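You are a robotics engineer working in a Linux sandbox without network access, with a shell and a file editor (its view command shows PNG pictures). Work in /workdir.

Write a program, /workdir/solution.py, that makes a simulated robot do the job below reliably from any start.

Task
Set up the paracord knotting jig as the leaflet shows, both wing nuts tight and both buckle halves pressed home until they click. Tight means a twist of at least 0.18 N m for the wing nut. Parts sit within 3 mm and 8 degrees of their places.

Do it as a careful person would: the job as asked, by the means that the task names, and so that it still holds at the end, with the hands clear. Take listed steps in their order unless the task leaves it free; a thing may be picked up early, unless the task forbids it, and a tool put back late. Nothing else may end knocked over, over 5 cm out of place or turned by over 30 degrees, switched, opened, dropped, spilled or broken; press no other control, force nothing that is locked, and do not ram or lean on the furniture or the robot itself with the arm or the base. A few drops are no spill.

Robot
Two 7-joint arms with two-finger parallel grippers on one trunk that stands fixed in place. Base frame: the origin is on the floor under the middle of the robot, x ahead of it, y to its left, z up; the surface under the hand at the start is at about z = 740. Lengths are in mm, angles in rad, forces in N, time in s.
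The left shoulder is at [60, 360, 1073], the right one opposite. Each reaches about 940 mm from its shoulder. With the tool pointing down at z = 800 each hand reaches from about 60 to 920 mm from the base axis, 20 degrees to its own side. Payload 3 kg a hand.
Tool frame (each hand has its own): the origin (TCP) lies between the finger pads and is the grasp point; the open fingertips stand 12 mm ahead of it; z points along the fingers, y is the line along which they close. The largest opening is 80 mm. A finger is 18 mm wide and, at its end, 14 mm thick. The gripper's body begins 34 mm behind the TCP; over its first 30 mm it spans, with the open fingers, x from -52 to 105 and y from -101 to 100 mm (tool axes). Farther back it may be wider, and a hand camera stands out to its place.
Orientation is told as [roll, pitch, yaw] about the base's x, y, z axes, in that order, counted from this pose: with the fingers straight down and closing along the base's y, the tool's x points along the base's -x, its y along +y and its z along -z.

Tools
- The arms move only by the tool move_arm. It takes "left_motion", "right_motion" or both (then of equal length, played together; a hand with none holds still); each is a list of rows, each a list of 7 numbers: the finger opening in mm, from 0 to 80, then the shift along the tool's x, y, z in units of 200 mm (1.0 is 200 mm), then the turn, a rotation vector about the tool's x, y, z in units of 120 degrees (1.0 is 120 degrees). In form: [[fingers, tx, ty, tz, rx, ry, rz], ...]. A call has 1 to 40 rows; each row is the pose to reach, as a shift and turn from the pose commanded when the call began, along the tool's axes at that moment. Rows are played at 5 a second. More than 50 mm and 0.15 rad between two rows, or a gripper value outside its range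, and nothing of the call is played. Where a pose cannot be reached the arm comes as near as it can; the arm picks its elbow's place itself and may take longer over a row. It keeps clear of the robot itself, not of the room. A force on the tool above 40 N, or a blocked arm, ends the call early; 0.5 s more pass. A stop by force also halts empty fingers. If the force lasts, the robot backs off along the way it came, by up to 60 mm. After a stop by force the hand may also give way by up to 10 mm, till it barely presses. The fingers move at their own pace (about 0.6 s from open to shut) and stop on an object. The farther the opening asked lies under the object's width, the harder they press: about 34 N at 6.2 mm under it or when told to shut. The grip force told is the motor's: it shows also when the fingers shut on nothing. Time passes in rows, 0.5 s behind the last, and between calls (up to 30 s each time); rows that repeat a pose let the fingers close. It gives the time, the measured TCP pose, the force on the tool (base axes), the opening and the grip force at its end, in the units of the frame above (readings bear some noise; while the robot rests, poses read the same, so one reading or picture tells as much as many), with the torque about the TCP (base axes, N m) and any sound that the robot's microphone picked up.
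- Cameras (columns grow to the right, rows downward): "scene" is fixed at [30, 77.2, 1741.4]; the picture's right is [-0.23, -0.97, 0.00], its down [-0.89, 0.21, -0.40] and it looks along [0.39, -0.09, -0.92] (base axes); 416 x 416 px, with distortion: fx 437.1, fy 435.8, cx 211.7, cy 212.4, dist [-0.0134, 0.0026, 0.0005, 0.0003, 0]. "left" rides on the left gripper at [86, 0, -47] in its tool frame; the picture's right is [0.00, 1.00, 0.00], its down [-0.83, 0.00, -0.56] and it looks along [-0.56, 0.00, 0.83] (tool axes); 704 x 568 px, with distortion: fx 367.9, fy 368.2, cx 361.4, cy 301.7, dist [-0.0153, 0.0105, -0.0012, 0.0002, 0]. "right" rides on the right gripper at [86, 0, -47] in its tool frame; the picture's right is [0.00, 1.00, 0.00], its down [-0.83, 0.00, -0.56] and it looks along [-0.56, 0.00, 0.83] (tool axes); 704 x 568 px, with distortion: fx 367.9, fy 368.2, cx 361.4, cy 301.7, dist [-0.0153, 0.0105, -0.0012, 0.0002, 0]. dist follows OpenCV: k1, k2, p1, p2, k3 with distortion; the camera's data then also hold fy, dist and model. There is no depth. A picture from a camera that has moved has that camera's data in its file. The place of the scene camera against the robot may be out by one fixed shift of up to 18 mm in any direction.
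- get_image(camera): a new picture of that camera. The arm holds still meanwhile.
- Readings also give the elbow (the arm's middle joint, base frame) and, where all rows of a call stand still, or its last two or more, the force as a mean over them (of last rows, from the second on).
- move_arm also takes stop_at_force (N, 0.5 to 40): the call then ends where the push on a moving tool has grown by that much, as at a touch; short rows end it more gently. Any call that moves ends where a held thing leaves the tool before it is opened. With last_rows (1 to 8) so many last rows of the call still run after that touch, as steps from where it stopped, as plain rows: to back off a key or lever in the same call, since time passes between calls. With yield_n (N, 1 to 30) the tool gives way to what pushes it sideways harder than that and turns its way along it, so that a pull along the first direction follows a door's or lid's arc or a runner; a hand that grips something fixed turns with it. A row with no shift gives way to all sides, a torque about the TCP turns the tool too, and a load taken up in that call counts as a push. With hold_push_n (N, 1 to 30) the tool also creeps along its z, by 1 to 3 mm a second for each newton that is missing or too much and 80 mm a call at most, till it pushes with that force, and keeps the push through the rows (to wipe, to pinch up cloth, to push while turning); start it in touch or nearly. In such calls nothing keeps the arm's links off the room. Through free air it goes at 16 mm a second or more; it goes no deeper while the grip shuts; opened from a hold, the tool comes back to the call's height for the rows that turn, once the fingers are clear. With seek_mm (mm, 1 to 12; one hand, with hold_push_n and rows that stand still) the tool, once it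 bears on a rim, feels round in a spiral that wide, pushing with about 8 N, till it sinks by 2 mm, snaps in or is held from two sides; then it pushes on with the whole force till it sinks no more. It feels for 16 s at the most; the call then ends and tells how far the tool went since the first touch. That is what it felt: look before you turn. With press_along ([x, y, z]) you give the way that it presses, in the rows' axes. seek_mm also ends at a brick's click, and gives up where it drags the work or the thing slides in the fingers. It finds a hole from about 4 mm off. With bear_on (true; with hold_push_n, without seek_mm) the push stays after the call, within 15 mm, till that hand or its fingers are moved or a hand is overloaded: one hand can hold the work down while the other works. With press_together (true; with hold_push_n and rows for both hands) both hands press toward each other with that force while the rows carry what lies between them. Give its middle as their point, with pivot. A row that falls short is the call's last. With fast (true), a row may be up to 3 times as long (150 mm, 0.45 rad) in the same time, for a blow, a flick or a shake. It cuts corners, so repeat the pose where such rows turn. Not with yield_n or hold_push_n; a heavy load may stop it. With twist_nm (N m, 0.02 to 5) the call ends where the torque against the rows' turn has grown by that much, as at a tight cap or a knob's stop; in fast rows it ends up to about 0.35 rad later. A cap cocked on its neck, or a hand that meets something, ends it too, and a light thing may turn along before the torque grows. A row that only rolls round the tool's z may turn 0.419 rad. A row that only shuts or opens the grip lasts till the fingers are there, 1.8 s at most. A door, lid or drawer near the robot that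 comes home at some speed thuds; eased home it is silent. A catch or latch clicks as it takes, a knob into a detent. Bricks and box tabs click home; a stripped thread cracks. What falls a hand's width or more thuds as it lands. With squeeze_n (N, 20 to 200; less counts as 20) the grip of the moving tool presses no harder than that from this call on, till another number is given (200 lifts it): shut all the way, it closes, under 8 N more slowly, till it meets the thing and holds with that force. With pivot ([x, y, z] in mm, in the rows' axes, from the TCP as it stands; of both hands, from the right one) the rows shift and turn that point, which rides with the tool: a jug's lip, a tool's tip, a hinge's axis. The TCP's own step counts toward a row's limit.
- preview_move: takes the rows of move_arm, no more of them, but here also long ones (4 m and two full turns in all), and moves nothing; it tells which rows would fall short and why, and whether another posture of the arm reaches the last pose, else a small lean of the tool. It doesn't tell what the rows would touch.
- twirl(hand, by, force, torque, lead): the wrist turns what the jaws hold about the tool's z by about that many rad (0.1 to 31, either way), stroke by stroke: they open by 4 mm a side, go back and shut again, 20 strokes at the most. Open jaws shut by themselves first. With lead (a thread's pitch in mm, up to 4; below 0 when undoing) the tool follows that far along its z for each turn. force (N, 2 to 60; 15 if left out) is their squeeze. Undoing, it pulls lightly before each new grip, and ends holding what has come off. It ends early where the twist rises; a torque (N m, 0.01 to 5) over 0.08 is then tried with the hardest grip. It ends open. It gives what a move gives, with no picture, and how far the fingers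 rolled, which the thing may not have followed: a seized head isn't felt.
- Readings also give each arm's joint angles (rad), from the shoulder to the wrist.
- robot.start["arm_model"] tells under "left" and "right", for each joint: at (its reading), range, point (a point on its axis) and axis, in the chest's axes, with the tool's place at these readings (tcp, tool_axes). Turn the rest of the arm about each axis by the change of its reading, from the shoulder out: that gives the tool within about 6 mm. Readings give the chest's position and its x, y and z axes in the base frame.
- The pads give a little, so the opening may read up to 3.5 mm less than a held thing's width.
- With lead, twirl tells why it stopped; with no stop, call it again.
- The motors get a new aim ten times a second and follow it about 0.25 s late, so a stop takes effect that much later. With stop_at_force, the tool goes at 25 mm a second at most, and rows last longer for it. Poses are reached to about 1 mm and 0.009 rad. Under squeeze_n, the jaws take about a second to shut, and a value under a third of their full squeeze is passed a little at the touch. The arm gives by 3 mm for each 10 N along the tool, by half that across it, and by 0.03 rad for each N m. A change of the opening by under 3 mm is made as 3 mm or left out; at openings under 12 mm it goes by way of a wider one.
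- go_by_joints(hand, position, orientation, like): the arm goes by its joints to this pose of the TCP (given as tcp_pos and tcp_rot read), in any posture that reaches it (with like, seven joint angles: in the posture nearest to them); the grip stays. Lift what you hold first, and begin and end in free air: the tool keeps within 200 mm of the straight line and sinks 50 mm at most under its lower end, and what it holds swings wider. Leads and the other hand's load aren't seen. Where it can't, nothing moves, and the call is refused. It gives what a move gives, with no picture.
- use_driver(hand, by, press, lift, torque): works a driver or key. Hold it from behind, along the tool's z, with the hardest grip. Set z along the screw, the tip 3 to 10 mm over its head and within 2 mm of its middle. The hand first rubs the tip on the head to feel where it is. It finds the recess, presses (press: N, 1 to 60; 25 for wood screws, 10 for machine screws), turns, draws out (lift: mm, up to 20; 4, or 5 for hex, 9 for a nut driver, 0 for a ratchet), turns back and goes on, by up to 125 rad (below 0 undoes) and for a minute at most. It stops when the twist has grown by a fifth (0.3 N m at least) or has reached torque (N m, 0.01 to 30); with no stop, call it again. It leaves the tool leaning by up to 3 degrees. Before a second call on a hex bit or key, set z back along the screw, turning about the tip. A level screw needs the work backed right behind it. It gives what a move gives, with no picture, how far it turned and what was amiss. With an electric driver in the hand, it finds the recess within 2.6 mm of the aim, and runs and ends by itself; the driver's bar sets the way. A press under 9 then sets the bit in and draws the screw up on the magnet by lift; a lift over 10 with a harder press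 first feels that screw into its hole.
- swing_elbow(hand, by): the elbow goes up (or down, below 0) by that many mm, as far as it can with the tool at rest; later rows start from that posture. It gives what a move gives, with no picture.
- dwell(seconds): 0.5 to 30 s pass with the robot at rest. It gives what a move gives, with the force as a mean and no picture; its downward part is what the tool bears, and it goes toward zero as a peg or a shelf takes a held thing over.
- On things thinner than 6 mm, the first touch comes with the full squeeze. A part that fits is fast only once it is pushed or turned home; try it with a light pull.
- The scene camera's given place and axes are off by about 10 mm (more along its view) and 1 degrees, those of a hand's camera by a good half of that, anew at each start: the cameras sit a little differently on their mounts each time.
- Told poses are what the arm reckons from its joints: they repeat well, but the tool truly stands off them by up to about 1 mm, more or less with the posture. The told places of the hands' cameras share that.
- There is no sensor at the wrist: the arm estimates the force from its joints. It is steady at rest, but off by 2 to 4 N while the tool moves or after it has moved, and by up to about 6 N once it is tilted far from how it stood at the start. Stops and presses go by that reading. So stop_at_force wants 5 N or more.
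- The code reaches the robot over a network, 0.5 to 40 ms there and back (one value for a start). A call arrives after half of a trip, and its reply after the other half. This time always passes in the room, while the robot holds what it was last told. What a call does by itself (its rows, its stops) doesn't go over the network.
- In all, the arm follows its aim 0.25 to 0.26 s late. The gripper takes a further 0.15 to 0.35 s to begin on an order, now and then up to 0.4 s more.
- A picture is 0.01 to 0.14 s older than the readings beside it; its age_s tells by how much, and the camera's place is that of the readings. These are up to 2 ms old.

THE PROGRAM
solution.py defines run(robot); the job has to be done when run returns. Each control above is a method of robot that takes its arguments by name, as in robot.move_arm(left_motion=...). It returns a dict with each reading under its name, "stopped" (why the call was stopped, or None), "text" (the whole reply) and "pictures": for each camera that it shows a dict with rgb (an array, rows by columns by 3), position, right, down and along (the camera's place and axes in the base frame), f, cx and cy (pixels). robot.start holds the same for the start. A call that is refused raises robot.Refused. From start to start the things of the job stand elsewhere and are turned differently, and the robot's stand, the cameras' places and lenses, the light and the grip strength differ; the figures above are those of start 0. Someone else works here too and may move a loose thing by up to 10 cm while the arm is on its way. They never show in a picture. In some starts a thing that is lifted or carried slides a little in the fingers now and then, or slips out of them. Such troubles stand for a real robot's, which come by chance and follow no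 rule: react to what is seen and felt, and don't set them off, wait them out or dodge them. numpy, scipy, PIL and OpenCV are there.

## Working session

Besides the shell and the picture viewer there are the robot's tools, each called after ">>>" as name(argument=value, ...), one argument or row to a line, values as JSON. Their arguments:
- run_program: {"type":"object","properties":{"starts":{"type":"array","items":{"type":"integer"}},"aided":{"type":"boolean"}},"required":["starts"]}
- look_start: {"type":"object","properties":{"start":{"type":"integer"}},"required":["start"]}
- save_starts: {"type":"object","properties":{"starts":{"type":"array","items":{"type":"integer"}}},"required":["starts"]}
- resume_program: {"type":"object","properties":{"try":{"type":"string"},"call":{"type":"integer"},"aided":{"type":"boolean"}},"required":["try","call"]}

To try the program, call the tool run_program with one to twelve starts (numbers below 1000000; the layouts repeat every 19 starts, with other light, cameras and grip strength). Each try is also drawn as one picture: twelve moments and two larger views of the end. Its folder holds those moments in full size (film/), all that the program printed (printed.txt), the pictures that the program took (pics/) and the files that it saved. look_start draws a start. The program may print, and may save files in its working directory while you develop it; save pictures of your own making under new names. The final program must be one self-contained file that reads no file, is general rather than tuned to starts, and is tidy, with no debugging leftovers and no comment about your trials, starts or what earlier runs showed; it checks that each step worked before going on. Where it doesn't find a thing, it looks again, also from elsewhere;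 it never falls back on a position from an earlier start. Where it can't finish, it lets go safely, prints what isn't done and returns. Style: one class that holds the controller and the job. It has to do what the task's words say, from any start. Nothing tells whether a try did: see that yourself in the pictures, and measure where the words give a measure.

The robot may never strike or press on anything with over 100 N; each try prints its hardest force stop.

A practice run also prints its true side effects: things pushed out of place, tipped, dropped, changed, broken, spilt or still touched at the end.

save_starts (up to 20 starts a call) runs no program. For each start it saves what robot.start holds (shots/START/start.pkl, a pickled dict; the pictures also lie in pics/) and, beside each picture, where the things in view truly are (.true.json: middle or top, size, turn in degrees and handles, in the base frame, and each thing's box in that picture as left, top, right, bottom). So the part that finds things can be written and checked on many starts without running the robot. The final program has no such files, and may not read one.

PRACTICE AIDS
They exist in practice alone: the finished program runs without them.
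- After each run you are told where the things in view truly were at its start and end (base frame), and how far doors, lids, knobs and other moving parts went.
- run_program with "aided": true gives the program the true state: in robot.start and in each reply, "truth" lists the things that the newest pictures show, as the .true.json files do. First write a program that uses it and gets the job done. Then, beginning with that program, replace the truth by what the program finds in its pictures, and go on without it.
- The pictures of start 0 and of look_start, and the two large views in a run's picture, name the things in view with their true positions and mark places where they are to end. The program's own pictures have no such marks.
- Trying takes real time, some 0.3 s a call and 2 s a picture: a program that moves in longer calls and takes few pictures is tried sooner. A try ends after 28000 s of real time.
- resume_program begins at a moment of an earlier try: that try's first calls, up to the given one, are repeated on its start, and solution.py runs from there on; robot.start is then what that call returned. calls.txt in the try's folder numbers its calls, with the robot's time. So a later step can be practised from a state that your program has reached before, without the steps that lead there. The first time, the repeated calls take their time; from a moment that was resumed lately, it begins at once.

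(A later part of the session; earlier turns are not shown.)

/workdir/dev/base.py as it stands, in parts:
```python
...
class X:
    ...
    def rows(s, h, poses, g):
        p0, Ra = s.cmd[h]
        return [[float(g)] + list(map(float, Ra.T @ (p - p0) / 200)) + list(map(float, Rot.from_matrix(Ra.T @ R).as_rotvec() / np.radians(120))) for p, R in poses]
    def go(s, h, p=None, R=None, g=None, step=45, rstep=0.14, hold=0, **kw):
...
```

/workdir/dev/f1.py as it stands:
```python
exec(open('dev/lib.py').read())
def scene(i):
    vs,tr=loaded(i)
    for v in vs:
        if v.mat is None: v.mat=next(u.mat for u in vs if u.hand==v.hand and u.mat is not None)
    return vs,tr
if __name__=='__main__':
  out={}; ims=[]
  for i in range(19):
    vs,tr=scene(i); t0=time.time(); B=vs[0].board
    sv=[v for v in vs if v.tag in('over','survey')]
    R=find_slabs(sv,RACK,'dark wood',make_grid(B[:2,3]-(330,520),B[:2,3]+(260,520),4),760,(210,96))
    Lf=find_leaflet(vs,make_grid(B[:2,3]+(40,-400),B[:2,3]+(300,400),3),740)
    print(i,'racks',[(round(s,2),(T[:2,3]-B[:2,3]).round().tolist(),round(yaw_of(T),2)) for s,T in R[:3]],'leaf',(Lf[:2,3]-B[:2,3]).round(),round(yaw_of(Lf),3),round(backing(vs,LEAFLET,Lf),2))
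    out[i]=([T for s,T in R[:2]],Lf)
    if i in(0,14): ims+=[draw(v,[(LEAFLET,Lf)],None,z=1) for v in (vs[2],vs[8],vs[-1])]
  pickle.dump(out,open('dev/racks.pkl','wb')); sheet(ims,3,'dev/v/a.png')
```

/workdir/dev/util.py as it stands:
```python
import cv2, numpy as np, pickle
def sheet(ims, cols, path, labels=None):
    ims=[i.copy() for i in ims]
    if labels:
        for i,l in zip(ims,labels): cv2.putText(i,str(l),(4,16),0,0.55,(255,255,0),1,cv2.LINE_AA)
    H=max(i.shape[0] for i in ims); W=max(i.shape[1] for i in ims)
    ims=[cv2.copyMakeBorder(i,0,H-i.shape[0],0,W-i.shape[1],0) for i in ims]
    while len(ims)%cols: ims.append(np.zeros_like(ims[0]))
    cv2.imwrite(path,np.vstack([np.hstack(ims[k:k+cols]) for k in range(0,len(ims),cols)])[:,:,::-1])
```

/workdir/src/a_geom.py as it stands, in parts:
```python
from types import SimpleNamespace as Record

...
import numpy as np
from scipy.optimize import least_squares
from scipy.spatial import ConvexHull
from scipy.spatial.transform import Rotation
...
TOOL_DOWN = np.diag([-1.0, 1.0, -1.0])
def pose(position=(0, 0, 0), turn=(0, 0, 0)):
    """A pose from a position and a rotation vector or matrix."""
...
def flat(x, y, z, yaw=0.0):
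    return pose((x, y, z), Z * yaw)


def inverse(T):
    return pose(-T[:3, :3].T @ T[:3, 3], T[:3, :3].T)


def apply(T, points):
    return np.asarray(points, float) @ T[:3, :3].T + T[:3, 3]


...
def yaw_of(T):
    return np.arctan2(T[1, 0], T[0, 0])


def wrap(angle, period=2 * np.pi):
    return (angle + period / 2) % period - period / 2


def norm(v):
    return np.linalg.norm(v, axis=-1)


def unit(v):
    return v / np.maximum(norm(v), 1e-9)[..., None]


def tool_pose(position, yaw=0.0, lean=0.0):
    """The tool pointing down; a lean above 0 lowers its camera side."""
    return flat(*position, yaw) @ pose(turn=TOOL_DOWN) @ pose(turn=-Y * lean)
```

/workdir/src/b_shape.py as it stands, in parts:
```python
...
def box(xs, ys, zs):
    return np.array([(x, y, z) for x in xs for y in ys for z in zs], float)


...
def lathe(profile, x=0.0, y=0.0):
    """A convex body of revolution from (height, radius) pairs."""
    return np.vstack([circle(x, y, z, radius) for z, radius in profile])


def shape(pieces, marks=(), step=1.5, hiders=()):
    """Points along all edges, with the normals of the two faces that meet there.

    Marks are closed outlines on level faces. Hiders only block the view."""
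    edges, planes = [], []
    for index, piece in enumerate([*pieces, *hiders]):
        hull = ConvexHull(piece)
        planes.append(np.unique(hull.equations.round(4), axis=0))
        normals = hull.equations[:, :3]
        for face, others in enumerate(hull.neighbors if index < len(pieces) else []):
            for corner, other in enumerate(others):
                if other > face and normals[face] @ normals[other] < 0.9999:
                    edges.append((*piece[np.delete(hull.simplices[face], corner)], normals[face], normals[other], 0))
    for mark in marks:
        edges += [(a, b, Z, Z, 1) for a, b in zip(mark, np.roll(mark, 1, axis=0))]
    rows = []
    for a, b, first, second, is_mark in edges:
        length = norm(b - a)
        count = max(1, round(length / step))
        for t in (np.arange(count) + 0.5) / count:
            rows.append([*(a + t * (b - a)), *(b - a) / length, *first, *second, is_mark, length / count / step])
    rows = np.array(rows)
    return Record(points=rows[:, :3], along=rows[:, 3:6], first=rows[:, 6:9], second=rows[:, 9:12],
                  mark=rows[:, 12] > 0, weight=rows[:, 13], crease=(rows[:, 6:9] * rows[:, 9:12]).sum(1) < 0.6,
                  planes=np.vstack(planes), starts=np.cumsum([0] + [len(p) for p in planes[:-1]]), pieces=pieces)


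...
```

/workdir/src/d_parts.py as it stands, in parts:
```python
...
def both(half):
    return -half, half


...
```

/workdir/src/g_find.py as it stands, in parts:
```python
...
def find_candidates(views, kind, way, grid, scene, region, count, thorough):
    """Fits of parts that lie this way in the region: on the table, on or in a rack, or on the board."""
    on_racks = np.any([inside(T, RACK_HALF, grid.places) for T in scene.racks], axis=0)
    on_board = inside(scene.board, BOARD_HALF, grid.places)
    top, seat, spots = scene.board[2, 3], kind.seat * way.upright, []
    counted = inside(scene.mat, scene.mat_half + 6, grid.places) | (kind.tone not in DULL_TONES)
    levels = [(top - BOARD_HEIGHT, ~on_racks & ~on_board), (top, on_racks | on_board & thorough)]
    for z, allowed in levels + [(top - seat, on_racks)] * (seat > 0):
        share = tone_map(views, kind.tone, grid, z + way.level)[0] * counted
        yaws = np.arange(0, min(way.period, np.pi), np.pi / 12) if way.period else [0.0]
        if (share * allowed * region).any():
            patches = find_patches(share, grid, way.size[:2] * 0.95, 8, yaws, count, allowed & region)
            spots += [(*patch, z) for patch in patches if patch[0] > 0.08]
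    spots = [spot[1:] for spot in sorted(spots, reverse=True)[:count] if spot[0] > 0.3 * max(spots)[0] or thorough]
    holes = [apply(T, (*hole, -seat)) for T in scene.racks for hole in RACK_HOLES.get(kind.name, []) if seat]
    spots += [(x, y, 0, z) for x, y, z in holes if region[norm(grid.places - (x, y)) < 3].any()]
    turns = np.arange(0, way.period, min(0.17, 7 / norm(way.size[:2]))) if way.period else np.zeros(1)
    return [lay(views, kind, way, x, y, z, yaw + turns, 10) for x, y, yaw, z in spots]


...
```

View /workdir/dev/v/a.png

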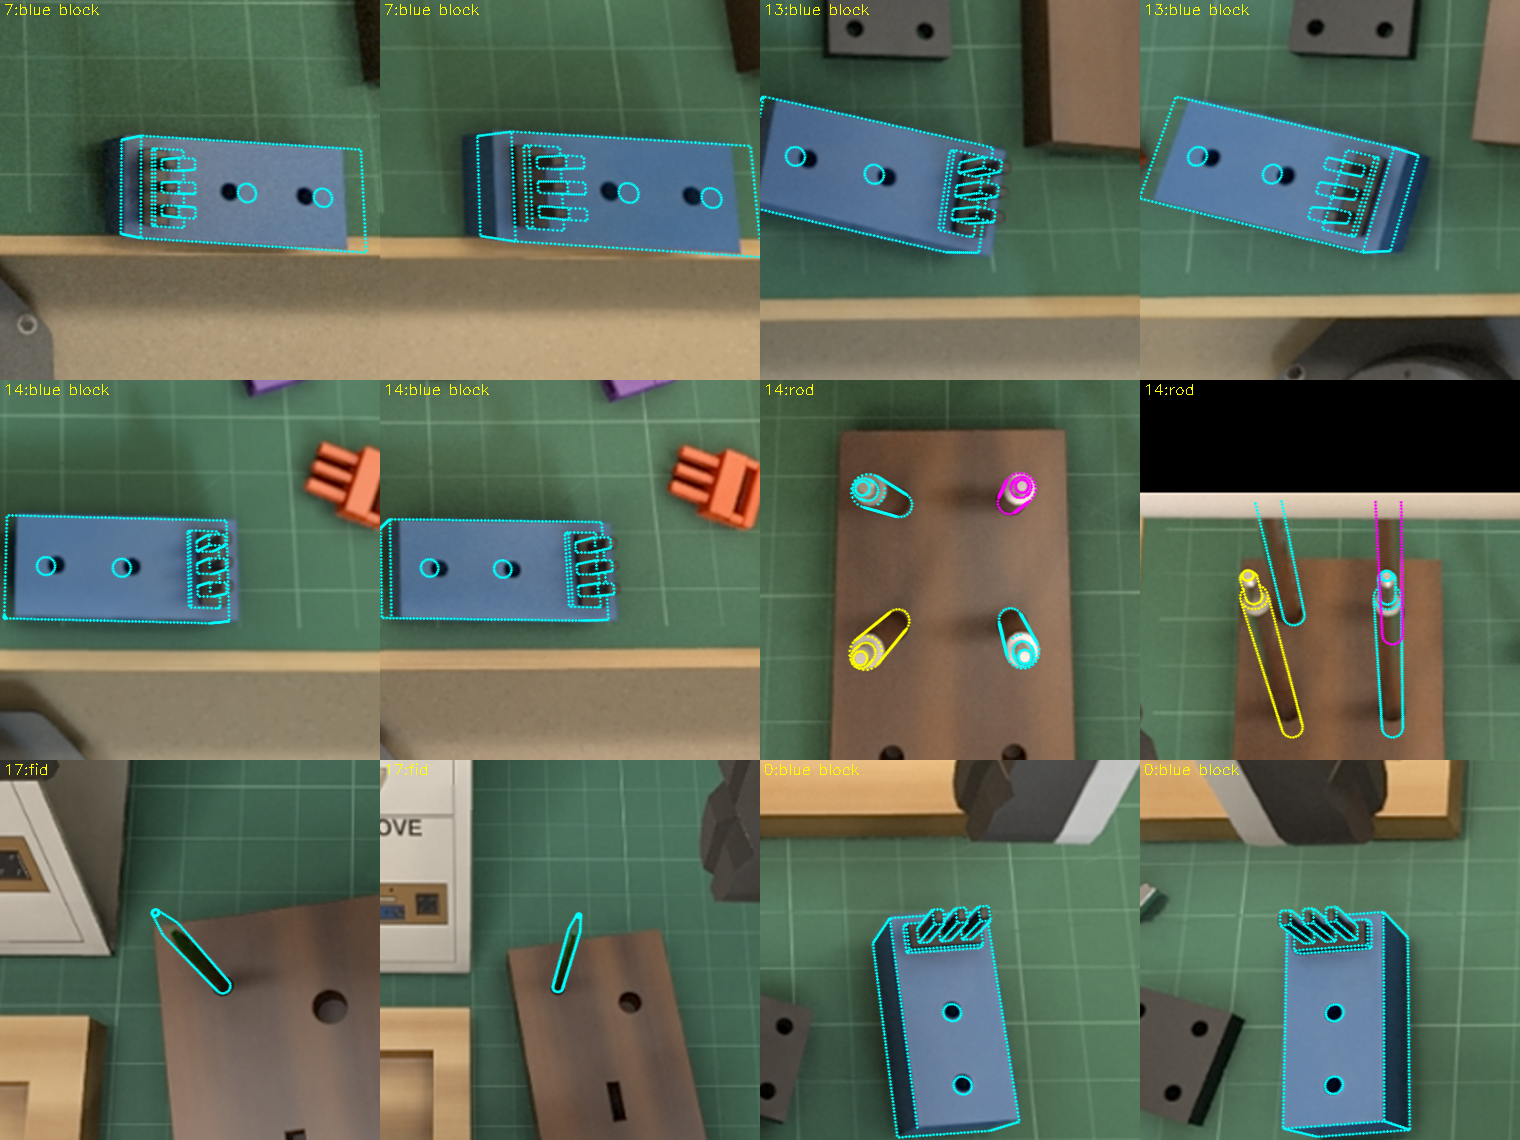

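```bash
cd /workdir && sed -i 's/yaw + turns, 10) for/yaw + turns, 6 + 0.14 * max(way.size[:2])) for/' src/g_find.py && export OMP_NUM_THREADS=1 OPENBLAS_NUM_THREADS=1; (python dev/f2.py 7 13 > /tmp/a &  python dev/f2.py 14 > /tmp/b; wait; sort -n /tmp/a /tmp/b)
ls runs/005_start0/pics runs/006_start0/pics; cat runs/006_start0/calls.txt | cut -c1-200 | head -40
```

```text
7 red 66|blu 53|col 71,66|win 62L,61L|ora 75L|pur 58L|rod 69|bal 50|rod 58,51,48,43|spa 69|peg 63,63,62,60|fid 59 39
13 red 74|blu 56|col 81,69|win 67L,59L|ora 67L|pur 66L|rod 80|bal 58|rod 52,52,51,49|spa 72|peg 66,58,56,55|fid 56 40
14 red 74|blu 49|col 72,64|win 78L,64L|ora 61L|pur 66L|rod 77|bal 54|rod 53,49,46,45x|spa 71|peg 64,64,62,61|fid 63 36
runs/005_start0/pics:
000_left.json
000_left.png
000_right.json
000_right.png
000_scene.json
000_scene.png
093_left.json
093_left.png
094_right.json
094_right.png
095_scene.json
095_scene.png
104_left.json
104_left.png
105_right.json
105_right.png
106_scene.json
106_scene.png

runs/006_start0/pics:
000_left.json
000_left.png
000_right.json
000_right.png
000_scene.json
000_scene.png
051_left.json
051_left.png
052_right.json
052_right.png
053_scene.json
053_scene.png
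061_left.json
061_left.png
062_right.json
062_right.png
063_scene.json
063_scene.png
1 1.2 s move_arm
2 4.1 s move_arm
3 5.7 s move_arm
4 6.6 s move_arm
5 11.3 s move_arm
6 12.4 s move_arm
7 13.5 s move_arm
8 14.4 s move_arm
9 19.1 s move_arm
10 20.2 s move_arm
11 21.2 s move_arm
12 22.1 s move_arm
13 26.6 s move_arm
14 27.8 s move_arm
15 28.8 s move_arm
16 29.6 s move_arm
17 33.4 s move_arm
18 34.5 s move_arm
19 35.4 s move_arm
20 36.4 s move_arm
21 39.4 s move_arm
22 40.3 s move_arm
23 42.9 s move_arm
24 48.0 s move_arm
25 49.7 s move_arm
26 50.6 s move_arm
27 55.3 s move_arm
28 56.4 s move_arm
29 57.3 s move_arm
30 58.2 s move_arm
31 62.5 s move_arm
32 63.5 s move_arm
33 65.1 s move_arm
34 68.0 s move_arm
35 70.0 s move_arm
36 73.1 s move_arm
37 75.0 s move_arm
38 75.0 s preview_move
39 75.9 s move_arm
40 75.9 s get_image
```

```bash
cd /workdir && cat runs/006_start0/printed.txt | cut -c1-330 | tail -32; python - <<'E'
import cv2,sys
sys.path.insert(0,'dev')
from util import sheet
ims=[cv2.imread(f'runs/006_start0/pics/{n}.png')[:,:,::-1] for n in ('051_left','052_right')]
sheet(ims,2,'dev/v/a.png')
E
```

```text
35 cam up [735.0, 239.8, 755.1] [-0.061, 0.913, 0.161, 1.578, 0.726, 0.775, 1.044] stopped in row 21 (left hand):
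45 cam up [735.8, 240.2, 755.2] [-0.147, 0.96, 0.216, 1.536, 0.84, 0.874, 0.934] stopped in row 21 (left hand):
55 cam up [734.3, 239.5, 756.9] [-0.225, 1.014, 0.265, 1.492, 0.925, 0.993, 0.831] stopped in row 20 (left hand):
65 cam up [735.2, 240.3, 767.9] [-0.291, 1.063, 0.307, 1.445, 0.986, 1.119, 0.78] stopped in row 16 (left hand):
75 cam up [734.6, 239.8, 778.6] [-0.356, 1.126, 0.354, 1.398, 1.047, 1.246, 0.733] stopped in row 12 (left hand):
35 cam down [735.8, 240.4, 755.3] [-0.438, 1.035, 0.6, 1.611, 0.168, 0.651, -1.792] stopped in row 21 (left hand):
40 cam down [735.4, 240.7, 762.8] [-0.492, 1.052, 0.651, 1.613, 0.209, 0.674, -1.843] stopped in row 19 (left hand):
 t 73.1 right [430.4, 0.2, 1000.9] [-0.009, -0.78, 1.58] err [0.4 0.2 0.9] F [0.8, -1.0, -0.2] T [0.33, -0.04, -0.03] w 43.9 0.0 stop None
[0.754, -0.098, -0.063, 2.489, 1.288, 0.593, -1.951]
 t 75.0 left [428.5, 89.4, 1086.6] [-0.795, -0.002, -0.005] err [-1.5  4.5  1.7] F [2.6, -0.6, 0.0] T [-0.14, 0.12, -0.27] w 30.6 0.0 stop None
[0.143, -0.419, 0.274, 2.571, 1.108, 0.96, -0.269]
every row is in reach
40 t 77.5 left [428.6, 31.9, 1031.0] [-0.794, -0.002, -0.006] err [-1.4  3.6  2.7] F [2.0, 1.3, 0.1] T [-0.28, -0.02, -0.18] w 30.6 0.0 stop None

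30 t 78.6 left [428.2, 24.6, 1023.7] [-0.794, -0.002, -0.006] err [-1.8  3.4  2.5] F [0.0, 2.5, 1.5] T [-0.28, -0.02, 0.08] w 30.6 0.1 stop None

20 t 79.7 left [428.7, 17.3, 1016.8] [-0.794, -0.002, -0.006] err [-1.3  3.2  2.7] F [2.6, 1.6, 1.3] T [-0.09, 0.19, -0.06] w 30.6 0.1 stop None

15 t 80.6 left [427.8, 14.3, 1013.3] [-0.794, -0.002, -0.006] err [-2.2  3.7  2.7] F [3.6, 0.8, 2.8] T [0.06, 0.3, -0.22] w 30.6 0.0 stop None

10 t 81.6 left [428.7, 11.4, 1010.9] [-0.799, -0.002, -0.003] err [-1.3  4.3  3.8] F [1.7, 3.1, 3.7] T [-0.26, 0.06, -0.22] w 30.6 0.1 stop None

5 t 82.8 left [428.2, 10.0, 1009.8] [-0.806, -0.004, -0.002] err [0. 0. 0.] F [2.4, 2.0, 1.9] T [-0.08, 0.11, -0.22] w 30.6 0.0 stop stopped in row 2 (left hand): the force on the tool changed by as much as was asked (hand on the other arm); the commanded pose now lies on the row's line, as far along as the tool got
```

View /workdir/dev/v/a.png

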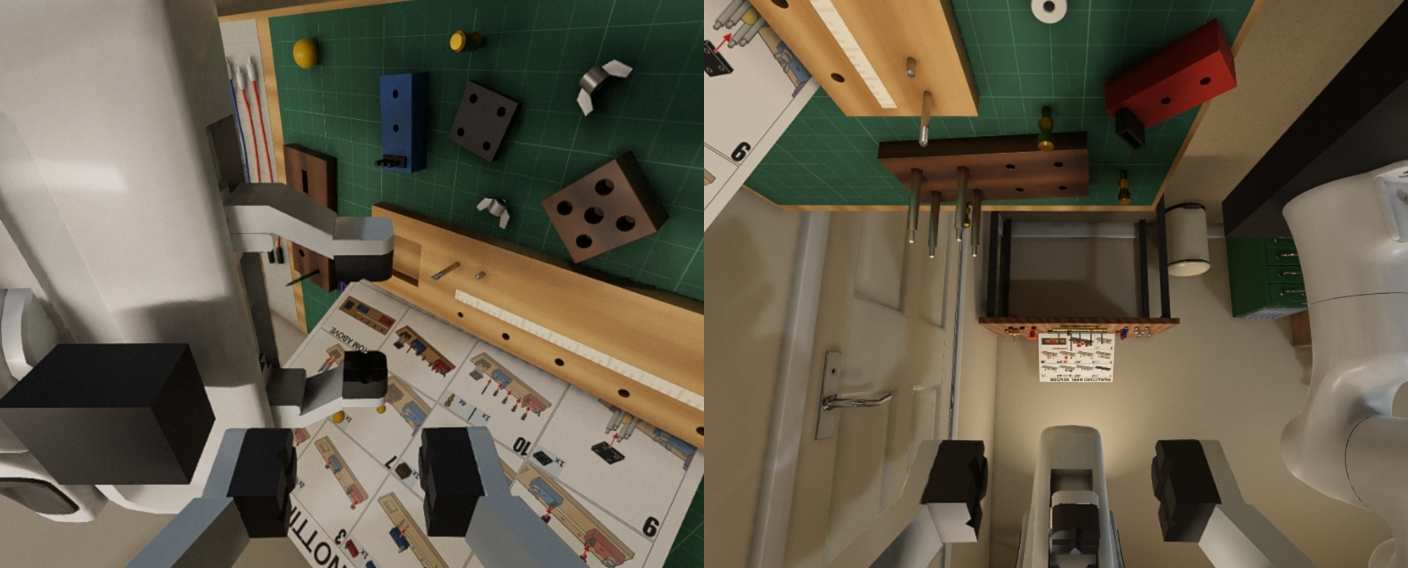

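```bash
cd /workdir && python - <<'E'
import pickle,numpy as np
s=pickle.load(open('shots/0/start.pkl','rb'))
print([k for k in s])
for h in ('left','right'):
    m=s['arm_model'][h]
    for k,v in m.items(): print(h,k,np.round(v,3).tolist())
print(s['text'][:1500])
E
sed -n 1,200p runs/006_start0/solution.py | tail -32
```

```text
['stopped', 'text', 'time_s', 'left_tcp_pos', 'left_tcp_rot', 'left_contact_force', 'left_wrist_torque', 'left_gripper_width', 'left_gripper_force', 'left_joint angles', 'left_elbow', 'right_tcp_pos', 'right_tcp_rot', 'right_contact_force', 'right_wrist_torque', 'right_gripper_width', 'right_gripper_force', 'right_joint angles', 'right_elbow', 'chest position', 'chest axes', 'pictures', 'arm_model']
left at [0.078, 0.147, 0.096, 2.004, -0.017, 0.992, 0.184]
left range [[-2.862, 2.862], [-1.728, 1.728], [-2.862, 2.862], [0.105, 3.037], [-2.862, 2.862], [-0.576, 3.124], [-3.648, 2.077]]
left point [[60.0, 360.0, 0.0], [60.0, 360.0, 0.0], [106.1, 356.4, 312.6], [186.4, 342.1, 300.6], [547.1, 277.0, 159.5], [547.1, 277.0, 159.5], [633.7, 261.0, 52.5]]
left axis [[0.0, 0.0, -1.0], [0.078, 0.997, 0.0], [-0.146, 0.011, -0.989], [0.172, 0.985, -0.014], [-0.823, 0.152, 0.547], [0.182, 0.983, 0.0], [-0.0, 0.0, 1.0]]
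        cam = np.array(target, float) - dist * (R @ CAMA)
        return s.go(h, cam - R @ CAMP, R)
    def save(s, name='log.pkl'): pickle.dump(s.log, open(name, 'wb'))
def run(robot):
    x = X(robot); h='left'
    x.go(h,[720,290,1000],down(),g=30)
    for yaw,tilts in ((1.5708,(35,45,55,65,75)),(-1.5708,(35,40))):
        x.go(h,[725,250,950],down(yaw))
        for t in tilts:
            R=down(yaw)@Rot.from_euler('y',t,degrees=True).as_matrix()
            if R[1,2]>0.01: R=down(yaw)@Rot.from_euler('y',-t,degrees=True).as_matrix()
            x.go(h,[735,240,860],R); x.go(h,[735,240,810],R)
            x.go(h,[735,240,740],R,step=3,stop_at_force=6)
            print(t,'cam up' if R[2,0]>0 else 'cam down',x.last['left_tcp_pos'],x.last['left_joint angles'],(x.last['stopped'] or '')[:30])
            x.go(h,[735,240,860],R)
        x.go(h,[725,250,950],down(yaw))
    x.go(h,[500,300,1050],down())
    # handover
    H=np.array([430,0,1000.]); c=np.sqrt(.5)
    zg=np.array([0,c,-c]); xg=np.array([0,-c,-c]); Rg=np.column_stack([xg,np.cross(zg,xg),zg])
    zr=xg; xr=np.array([-1.,0,0]); Rr=np.column_stack([xr,np.cross(zr,xr),zr])
    x.go('right',[450,-150,1050],down(),g=44); x.go('right',H,Rg); x.show('right'); print(x.last['right_joint angles'])
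    x.go(h,H-zr*120,Rr,g=30); x.show(h); print(x.last['left_joint angles'])
    r=robot.preview_move(left_motion=x.rows(h,[(H-zr*d,Rr) for d in (60,50,40,35,30,25,20,15,10,5,0,-5)],30))
    print(r['text'])
    x.go(h,H-zr*60,Rr)
    x.pic('left'); x.pic('right'); x.pic('scene')
    for d in (40,30,20,15,10,5,0):
        x.go(h,H-zr*d,Rr,step=4,stop_at_force=6); x.show(h,d); print(x.last['text'][:200].split('time_s')[0])
        if x.last['stopped']: break
    x.pic('left'); x.pic('right'); x.pic('scene')
    x.save()Traceback (most recent call last):
  File "<stdin>", line 6, in <module>
    return _wrapfunc(a, 'round', decimals=decimals, out=out)
    return _wrapit(obj, method, *args, **kwds)
    result = getattr(arr, method)(*args, **kwds)
numpy._core._exceptions._UFuncOutputCastingError: Cannot cast ufunc 'multiply' output from dtype('float64') to dtype('bool') with casting rule 'same_kind'
```

```bash
cd /workdir && cat > src/h_space.py <<'E'
# ---------------------------------------------------------------- room to move

SHOULDER = np.array([60.0, 360.0, 1073.0])
ROLL_RANGE, ARM_LENGTH = 2.86, 712.0


@cache
def hand_shape(opening):
    """The hand in the tool frame. The finger ends are cut short, since they have to come near the ground."""
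    pieces = [np.vstack([box(both(22), both(102), [-34]), box(both(33), both(103), (-50, -105))]),
              box((-53, -30), both(22), (-46, -100)),
              np.vstack([box([30], both(25), (-44, -100)), box([106], both(25), (-57, -100))]),
              lathe([(-100, 55), (-300, 60)])[::2]]
    for sign in (1, -1):
        y = lambda outer: (sign * opening / 2, sign * (opening / 2 + outer))
        pieces += [box(both(9), y(14), (-6, 8)), np.vstack([box(both(9), y(15), [-6]), box(both(12), y(34), [-34])])]
    return shape(pieces, step=7)


def distance(body, T, points):
    """How far the nearest of the points lies outside the body."""
    over = apply(inverse(T), points) @ body.planes[:, :3].T + body.planes[:, 3]
    return np.maximum.reduceat(over, body.starts, axis=1).min(initial=99.0)


def gaps(body, T, obstacles):
    """The body's gap to each obstacle (body, pose) that is near."""
    mine, result = apply(T, body.sparse), [99.0]
    for other, U in obstacles:
        theirs = apply(U, other.sparse)
        near_them = ((mine > theirs.min(0) - 25) & (mine < theirs.max(0) + 25)).all(1)
        near_me = ((theirs > mine.min(0) - 25) & (theirs < mine.max(0) + 25)).all(1)
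        if near_them.any() or near_me.any():
            result.append(min(distance(other, U, mine[near_them]), distance(body, T, theirs[near_me])))
    return np.array(result)


def attitude(side, T):
    """The tool's swing off the vertical (two angles), its yaw, and its roll off the middle of the last joint."""
    axis = np.cross(-Z, T[:3, 2])
    swing = unit(axis) * np.arctan2(norm(axis), -T[2, 2])
    middle = np.arctan2(T[1, 3] - side * SHOULDER[1], T[0, 3] - SHOULDER[0]) - side * np.pi / 4
    roll = wrap(yaw_of(pose(turn=-swing) @ T @ pose(turn=TOOL_DOWN)) - middle)
    return np.array([swing[0], swing[1], middle + roll]), roll


def between(side, start, end, shift, turn):
    """Poses from start to end at most this far apart, turning the way that the last joint can go."""
    first, last = attitude(side, start)[0], attitude(side, end)[0]
    way = end[:3, 3] - start[:3, 3]
    count = int(np.ceil(max(norm(way) / shift, norm(last - first) / turn, 1)))
    poses = []
    for t in np.arange(1, count + 1) / count:
        angles = first + t * (last - first)
        poses.append(pose(start[:3, 3] + t * way, [*angles[:2], 0]) @ tool_pose((0, 0, 0), angles[2]))
    return poses


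def strain(side, T):
    """How awkward the pose is for the arm on this side; infinite where it is out of reach."""
    flange = T[:3, 3] - 207 * T[:3, 2] - SHOULDER * (1, side, 1)
    wrist = flange - 88 * unit(flange - (flange @ T[:3, 2]) * T[:3, 2])
    stretch, roll = ARM_LENGTH - norm(wrist), abs(attitude(side, T)[1])
    if stretch < 8 or roll > ROLL_RANGE - 0.3 or side * T[1, 3] < -320:
        return np.inf
    return 2 * np.exp(-stretch / 25) + 0.5 * (roll / ROLL_RANGE) ** 4 + 0.1 * abs(wrap(yaw_of(T) - np.pi)) \
        + max(0, -side * T[1, 3]) / 500


def risk(side, T, opening, obstacles):
    """What speaks against a pose of the hand; infinite where it is out of reach or has no room."""
    cost = strain(side, T)
    if cost == np.inf:
        return cost
    room = gaps(hand_shape(opening), T, obstacles)
    return cost + 4 * np.exp(-room / 4).sum() if room.min() > 1.5 else np.inf


def turns(period):
    """The turns about its axis after which a part looks the same."""
    return [flat(0, 0, 0, yaw) for yaw in np.arange(0, 2 * np.pi - 0.01, period or np.pi / 12)]


E
python - <<'E'
p='/workdir/src/a_geom.py'; s=open(p).read()
s=s.replace("from types import","from functools import cache\nfrom types import").replace("from scipy.optimize import least_squares\n","")
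open(p,'w').write(s)
p='/workdir/src/b_shape.py'; s=open(p).read()
s=s.replace('''    rows = np.array(rows)
    return Record(points=rows[:, :3],''','''    rows = np.array(rows)
    sparse = rows[np.unique(np.floor(rows[:, :3] / 4), axis=0, return_index=True)[1], :3]
    return Record(sparse=np.vstack([sparse, *pieces]), points=rows[:, :3],''')
open(p,'w').write(s)
E
cat > dev/t6.py <<'E'
exec(open('dev/lib.py').read())
for n,b in BODIES.items(): print(n,len(b.points),len(b.sparse),len(b.planes))
print(len(hand_shape(30).sparse),len(hand_shape(30).planes),len(BOARD.sparse),len(LEAFLET.sparse))
sc,F=pickle.load(open('dev/v/F0.pkl','rb'))
obs=[(BOARD,sc.board),(LEAFLET,sc.leaflet)]+[(RACK,T) for T in sc.racks]+[(BODIES[f[0]],f[2]) for f in F]
t=time.time()
for k in range(50): r=risk(1,tool_pose((442,92,753.5),k*.1),32,obs)
print((time.time()-t)/50,r,gaps(hand_shape(32),tool_pose((442,92,753.5)),obs))
print(tool_pose((0,0,0),np.pi/2,np.pi/4))
E
python dev/t6.py
```

```text
red block 660 228 12
blue block 804 294 30
collar 384 112 26
wing nut 602 148 40
orange buckle 832 212 42
purple buckle 556 136 24
rod block 512 191 6
ball 1128 472 242
rod 1656 392 76
spacer 388 144 6
peg 1392 394 176
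fid 1320 152 50
1078 60 1124 676
0.0039393997192382815 3.128957157516951 [99.   39.26 16.79 -2.07 59.55  4.59  7.   45.74]
[[-0.   -1.    0.    0.  ]
 [-0.71  0.    0.71  0.  ]
 [-0.71  0.   -0.71  0.  ]
 [ 0.    0.    0.    1.  ]]
```

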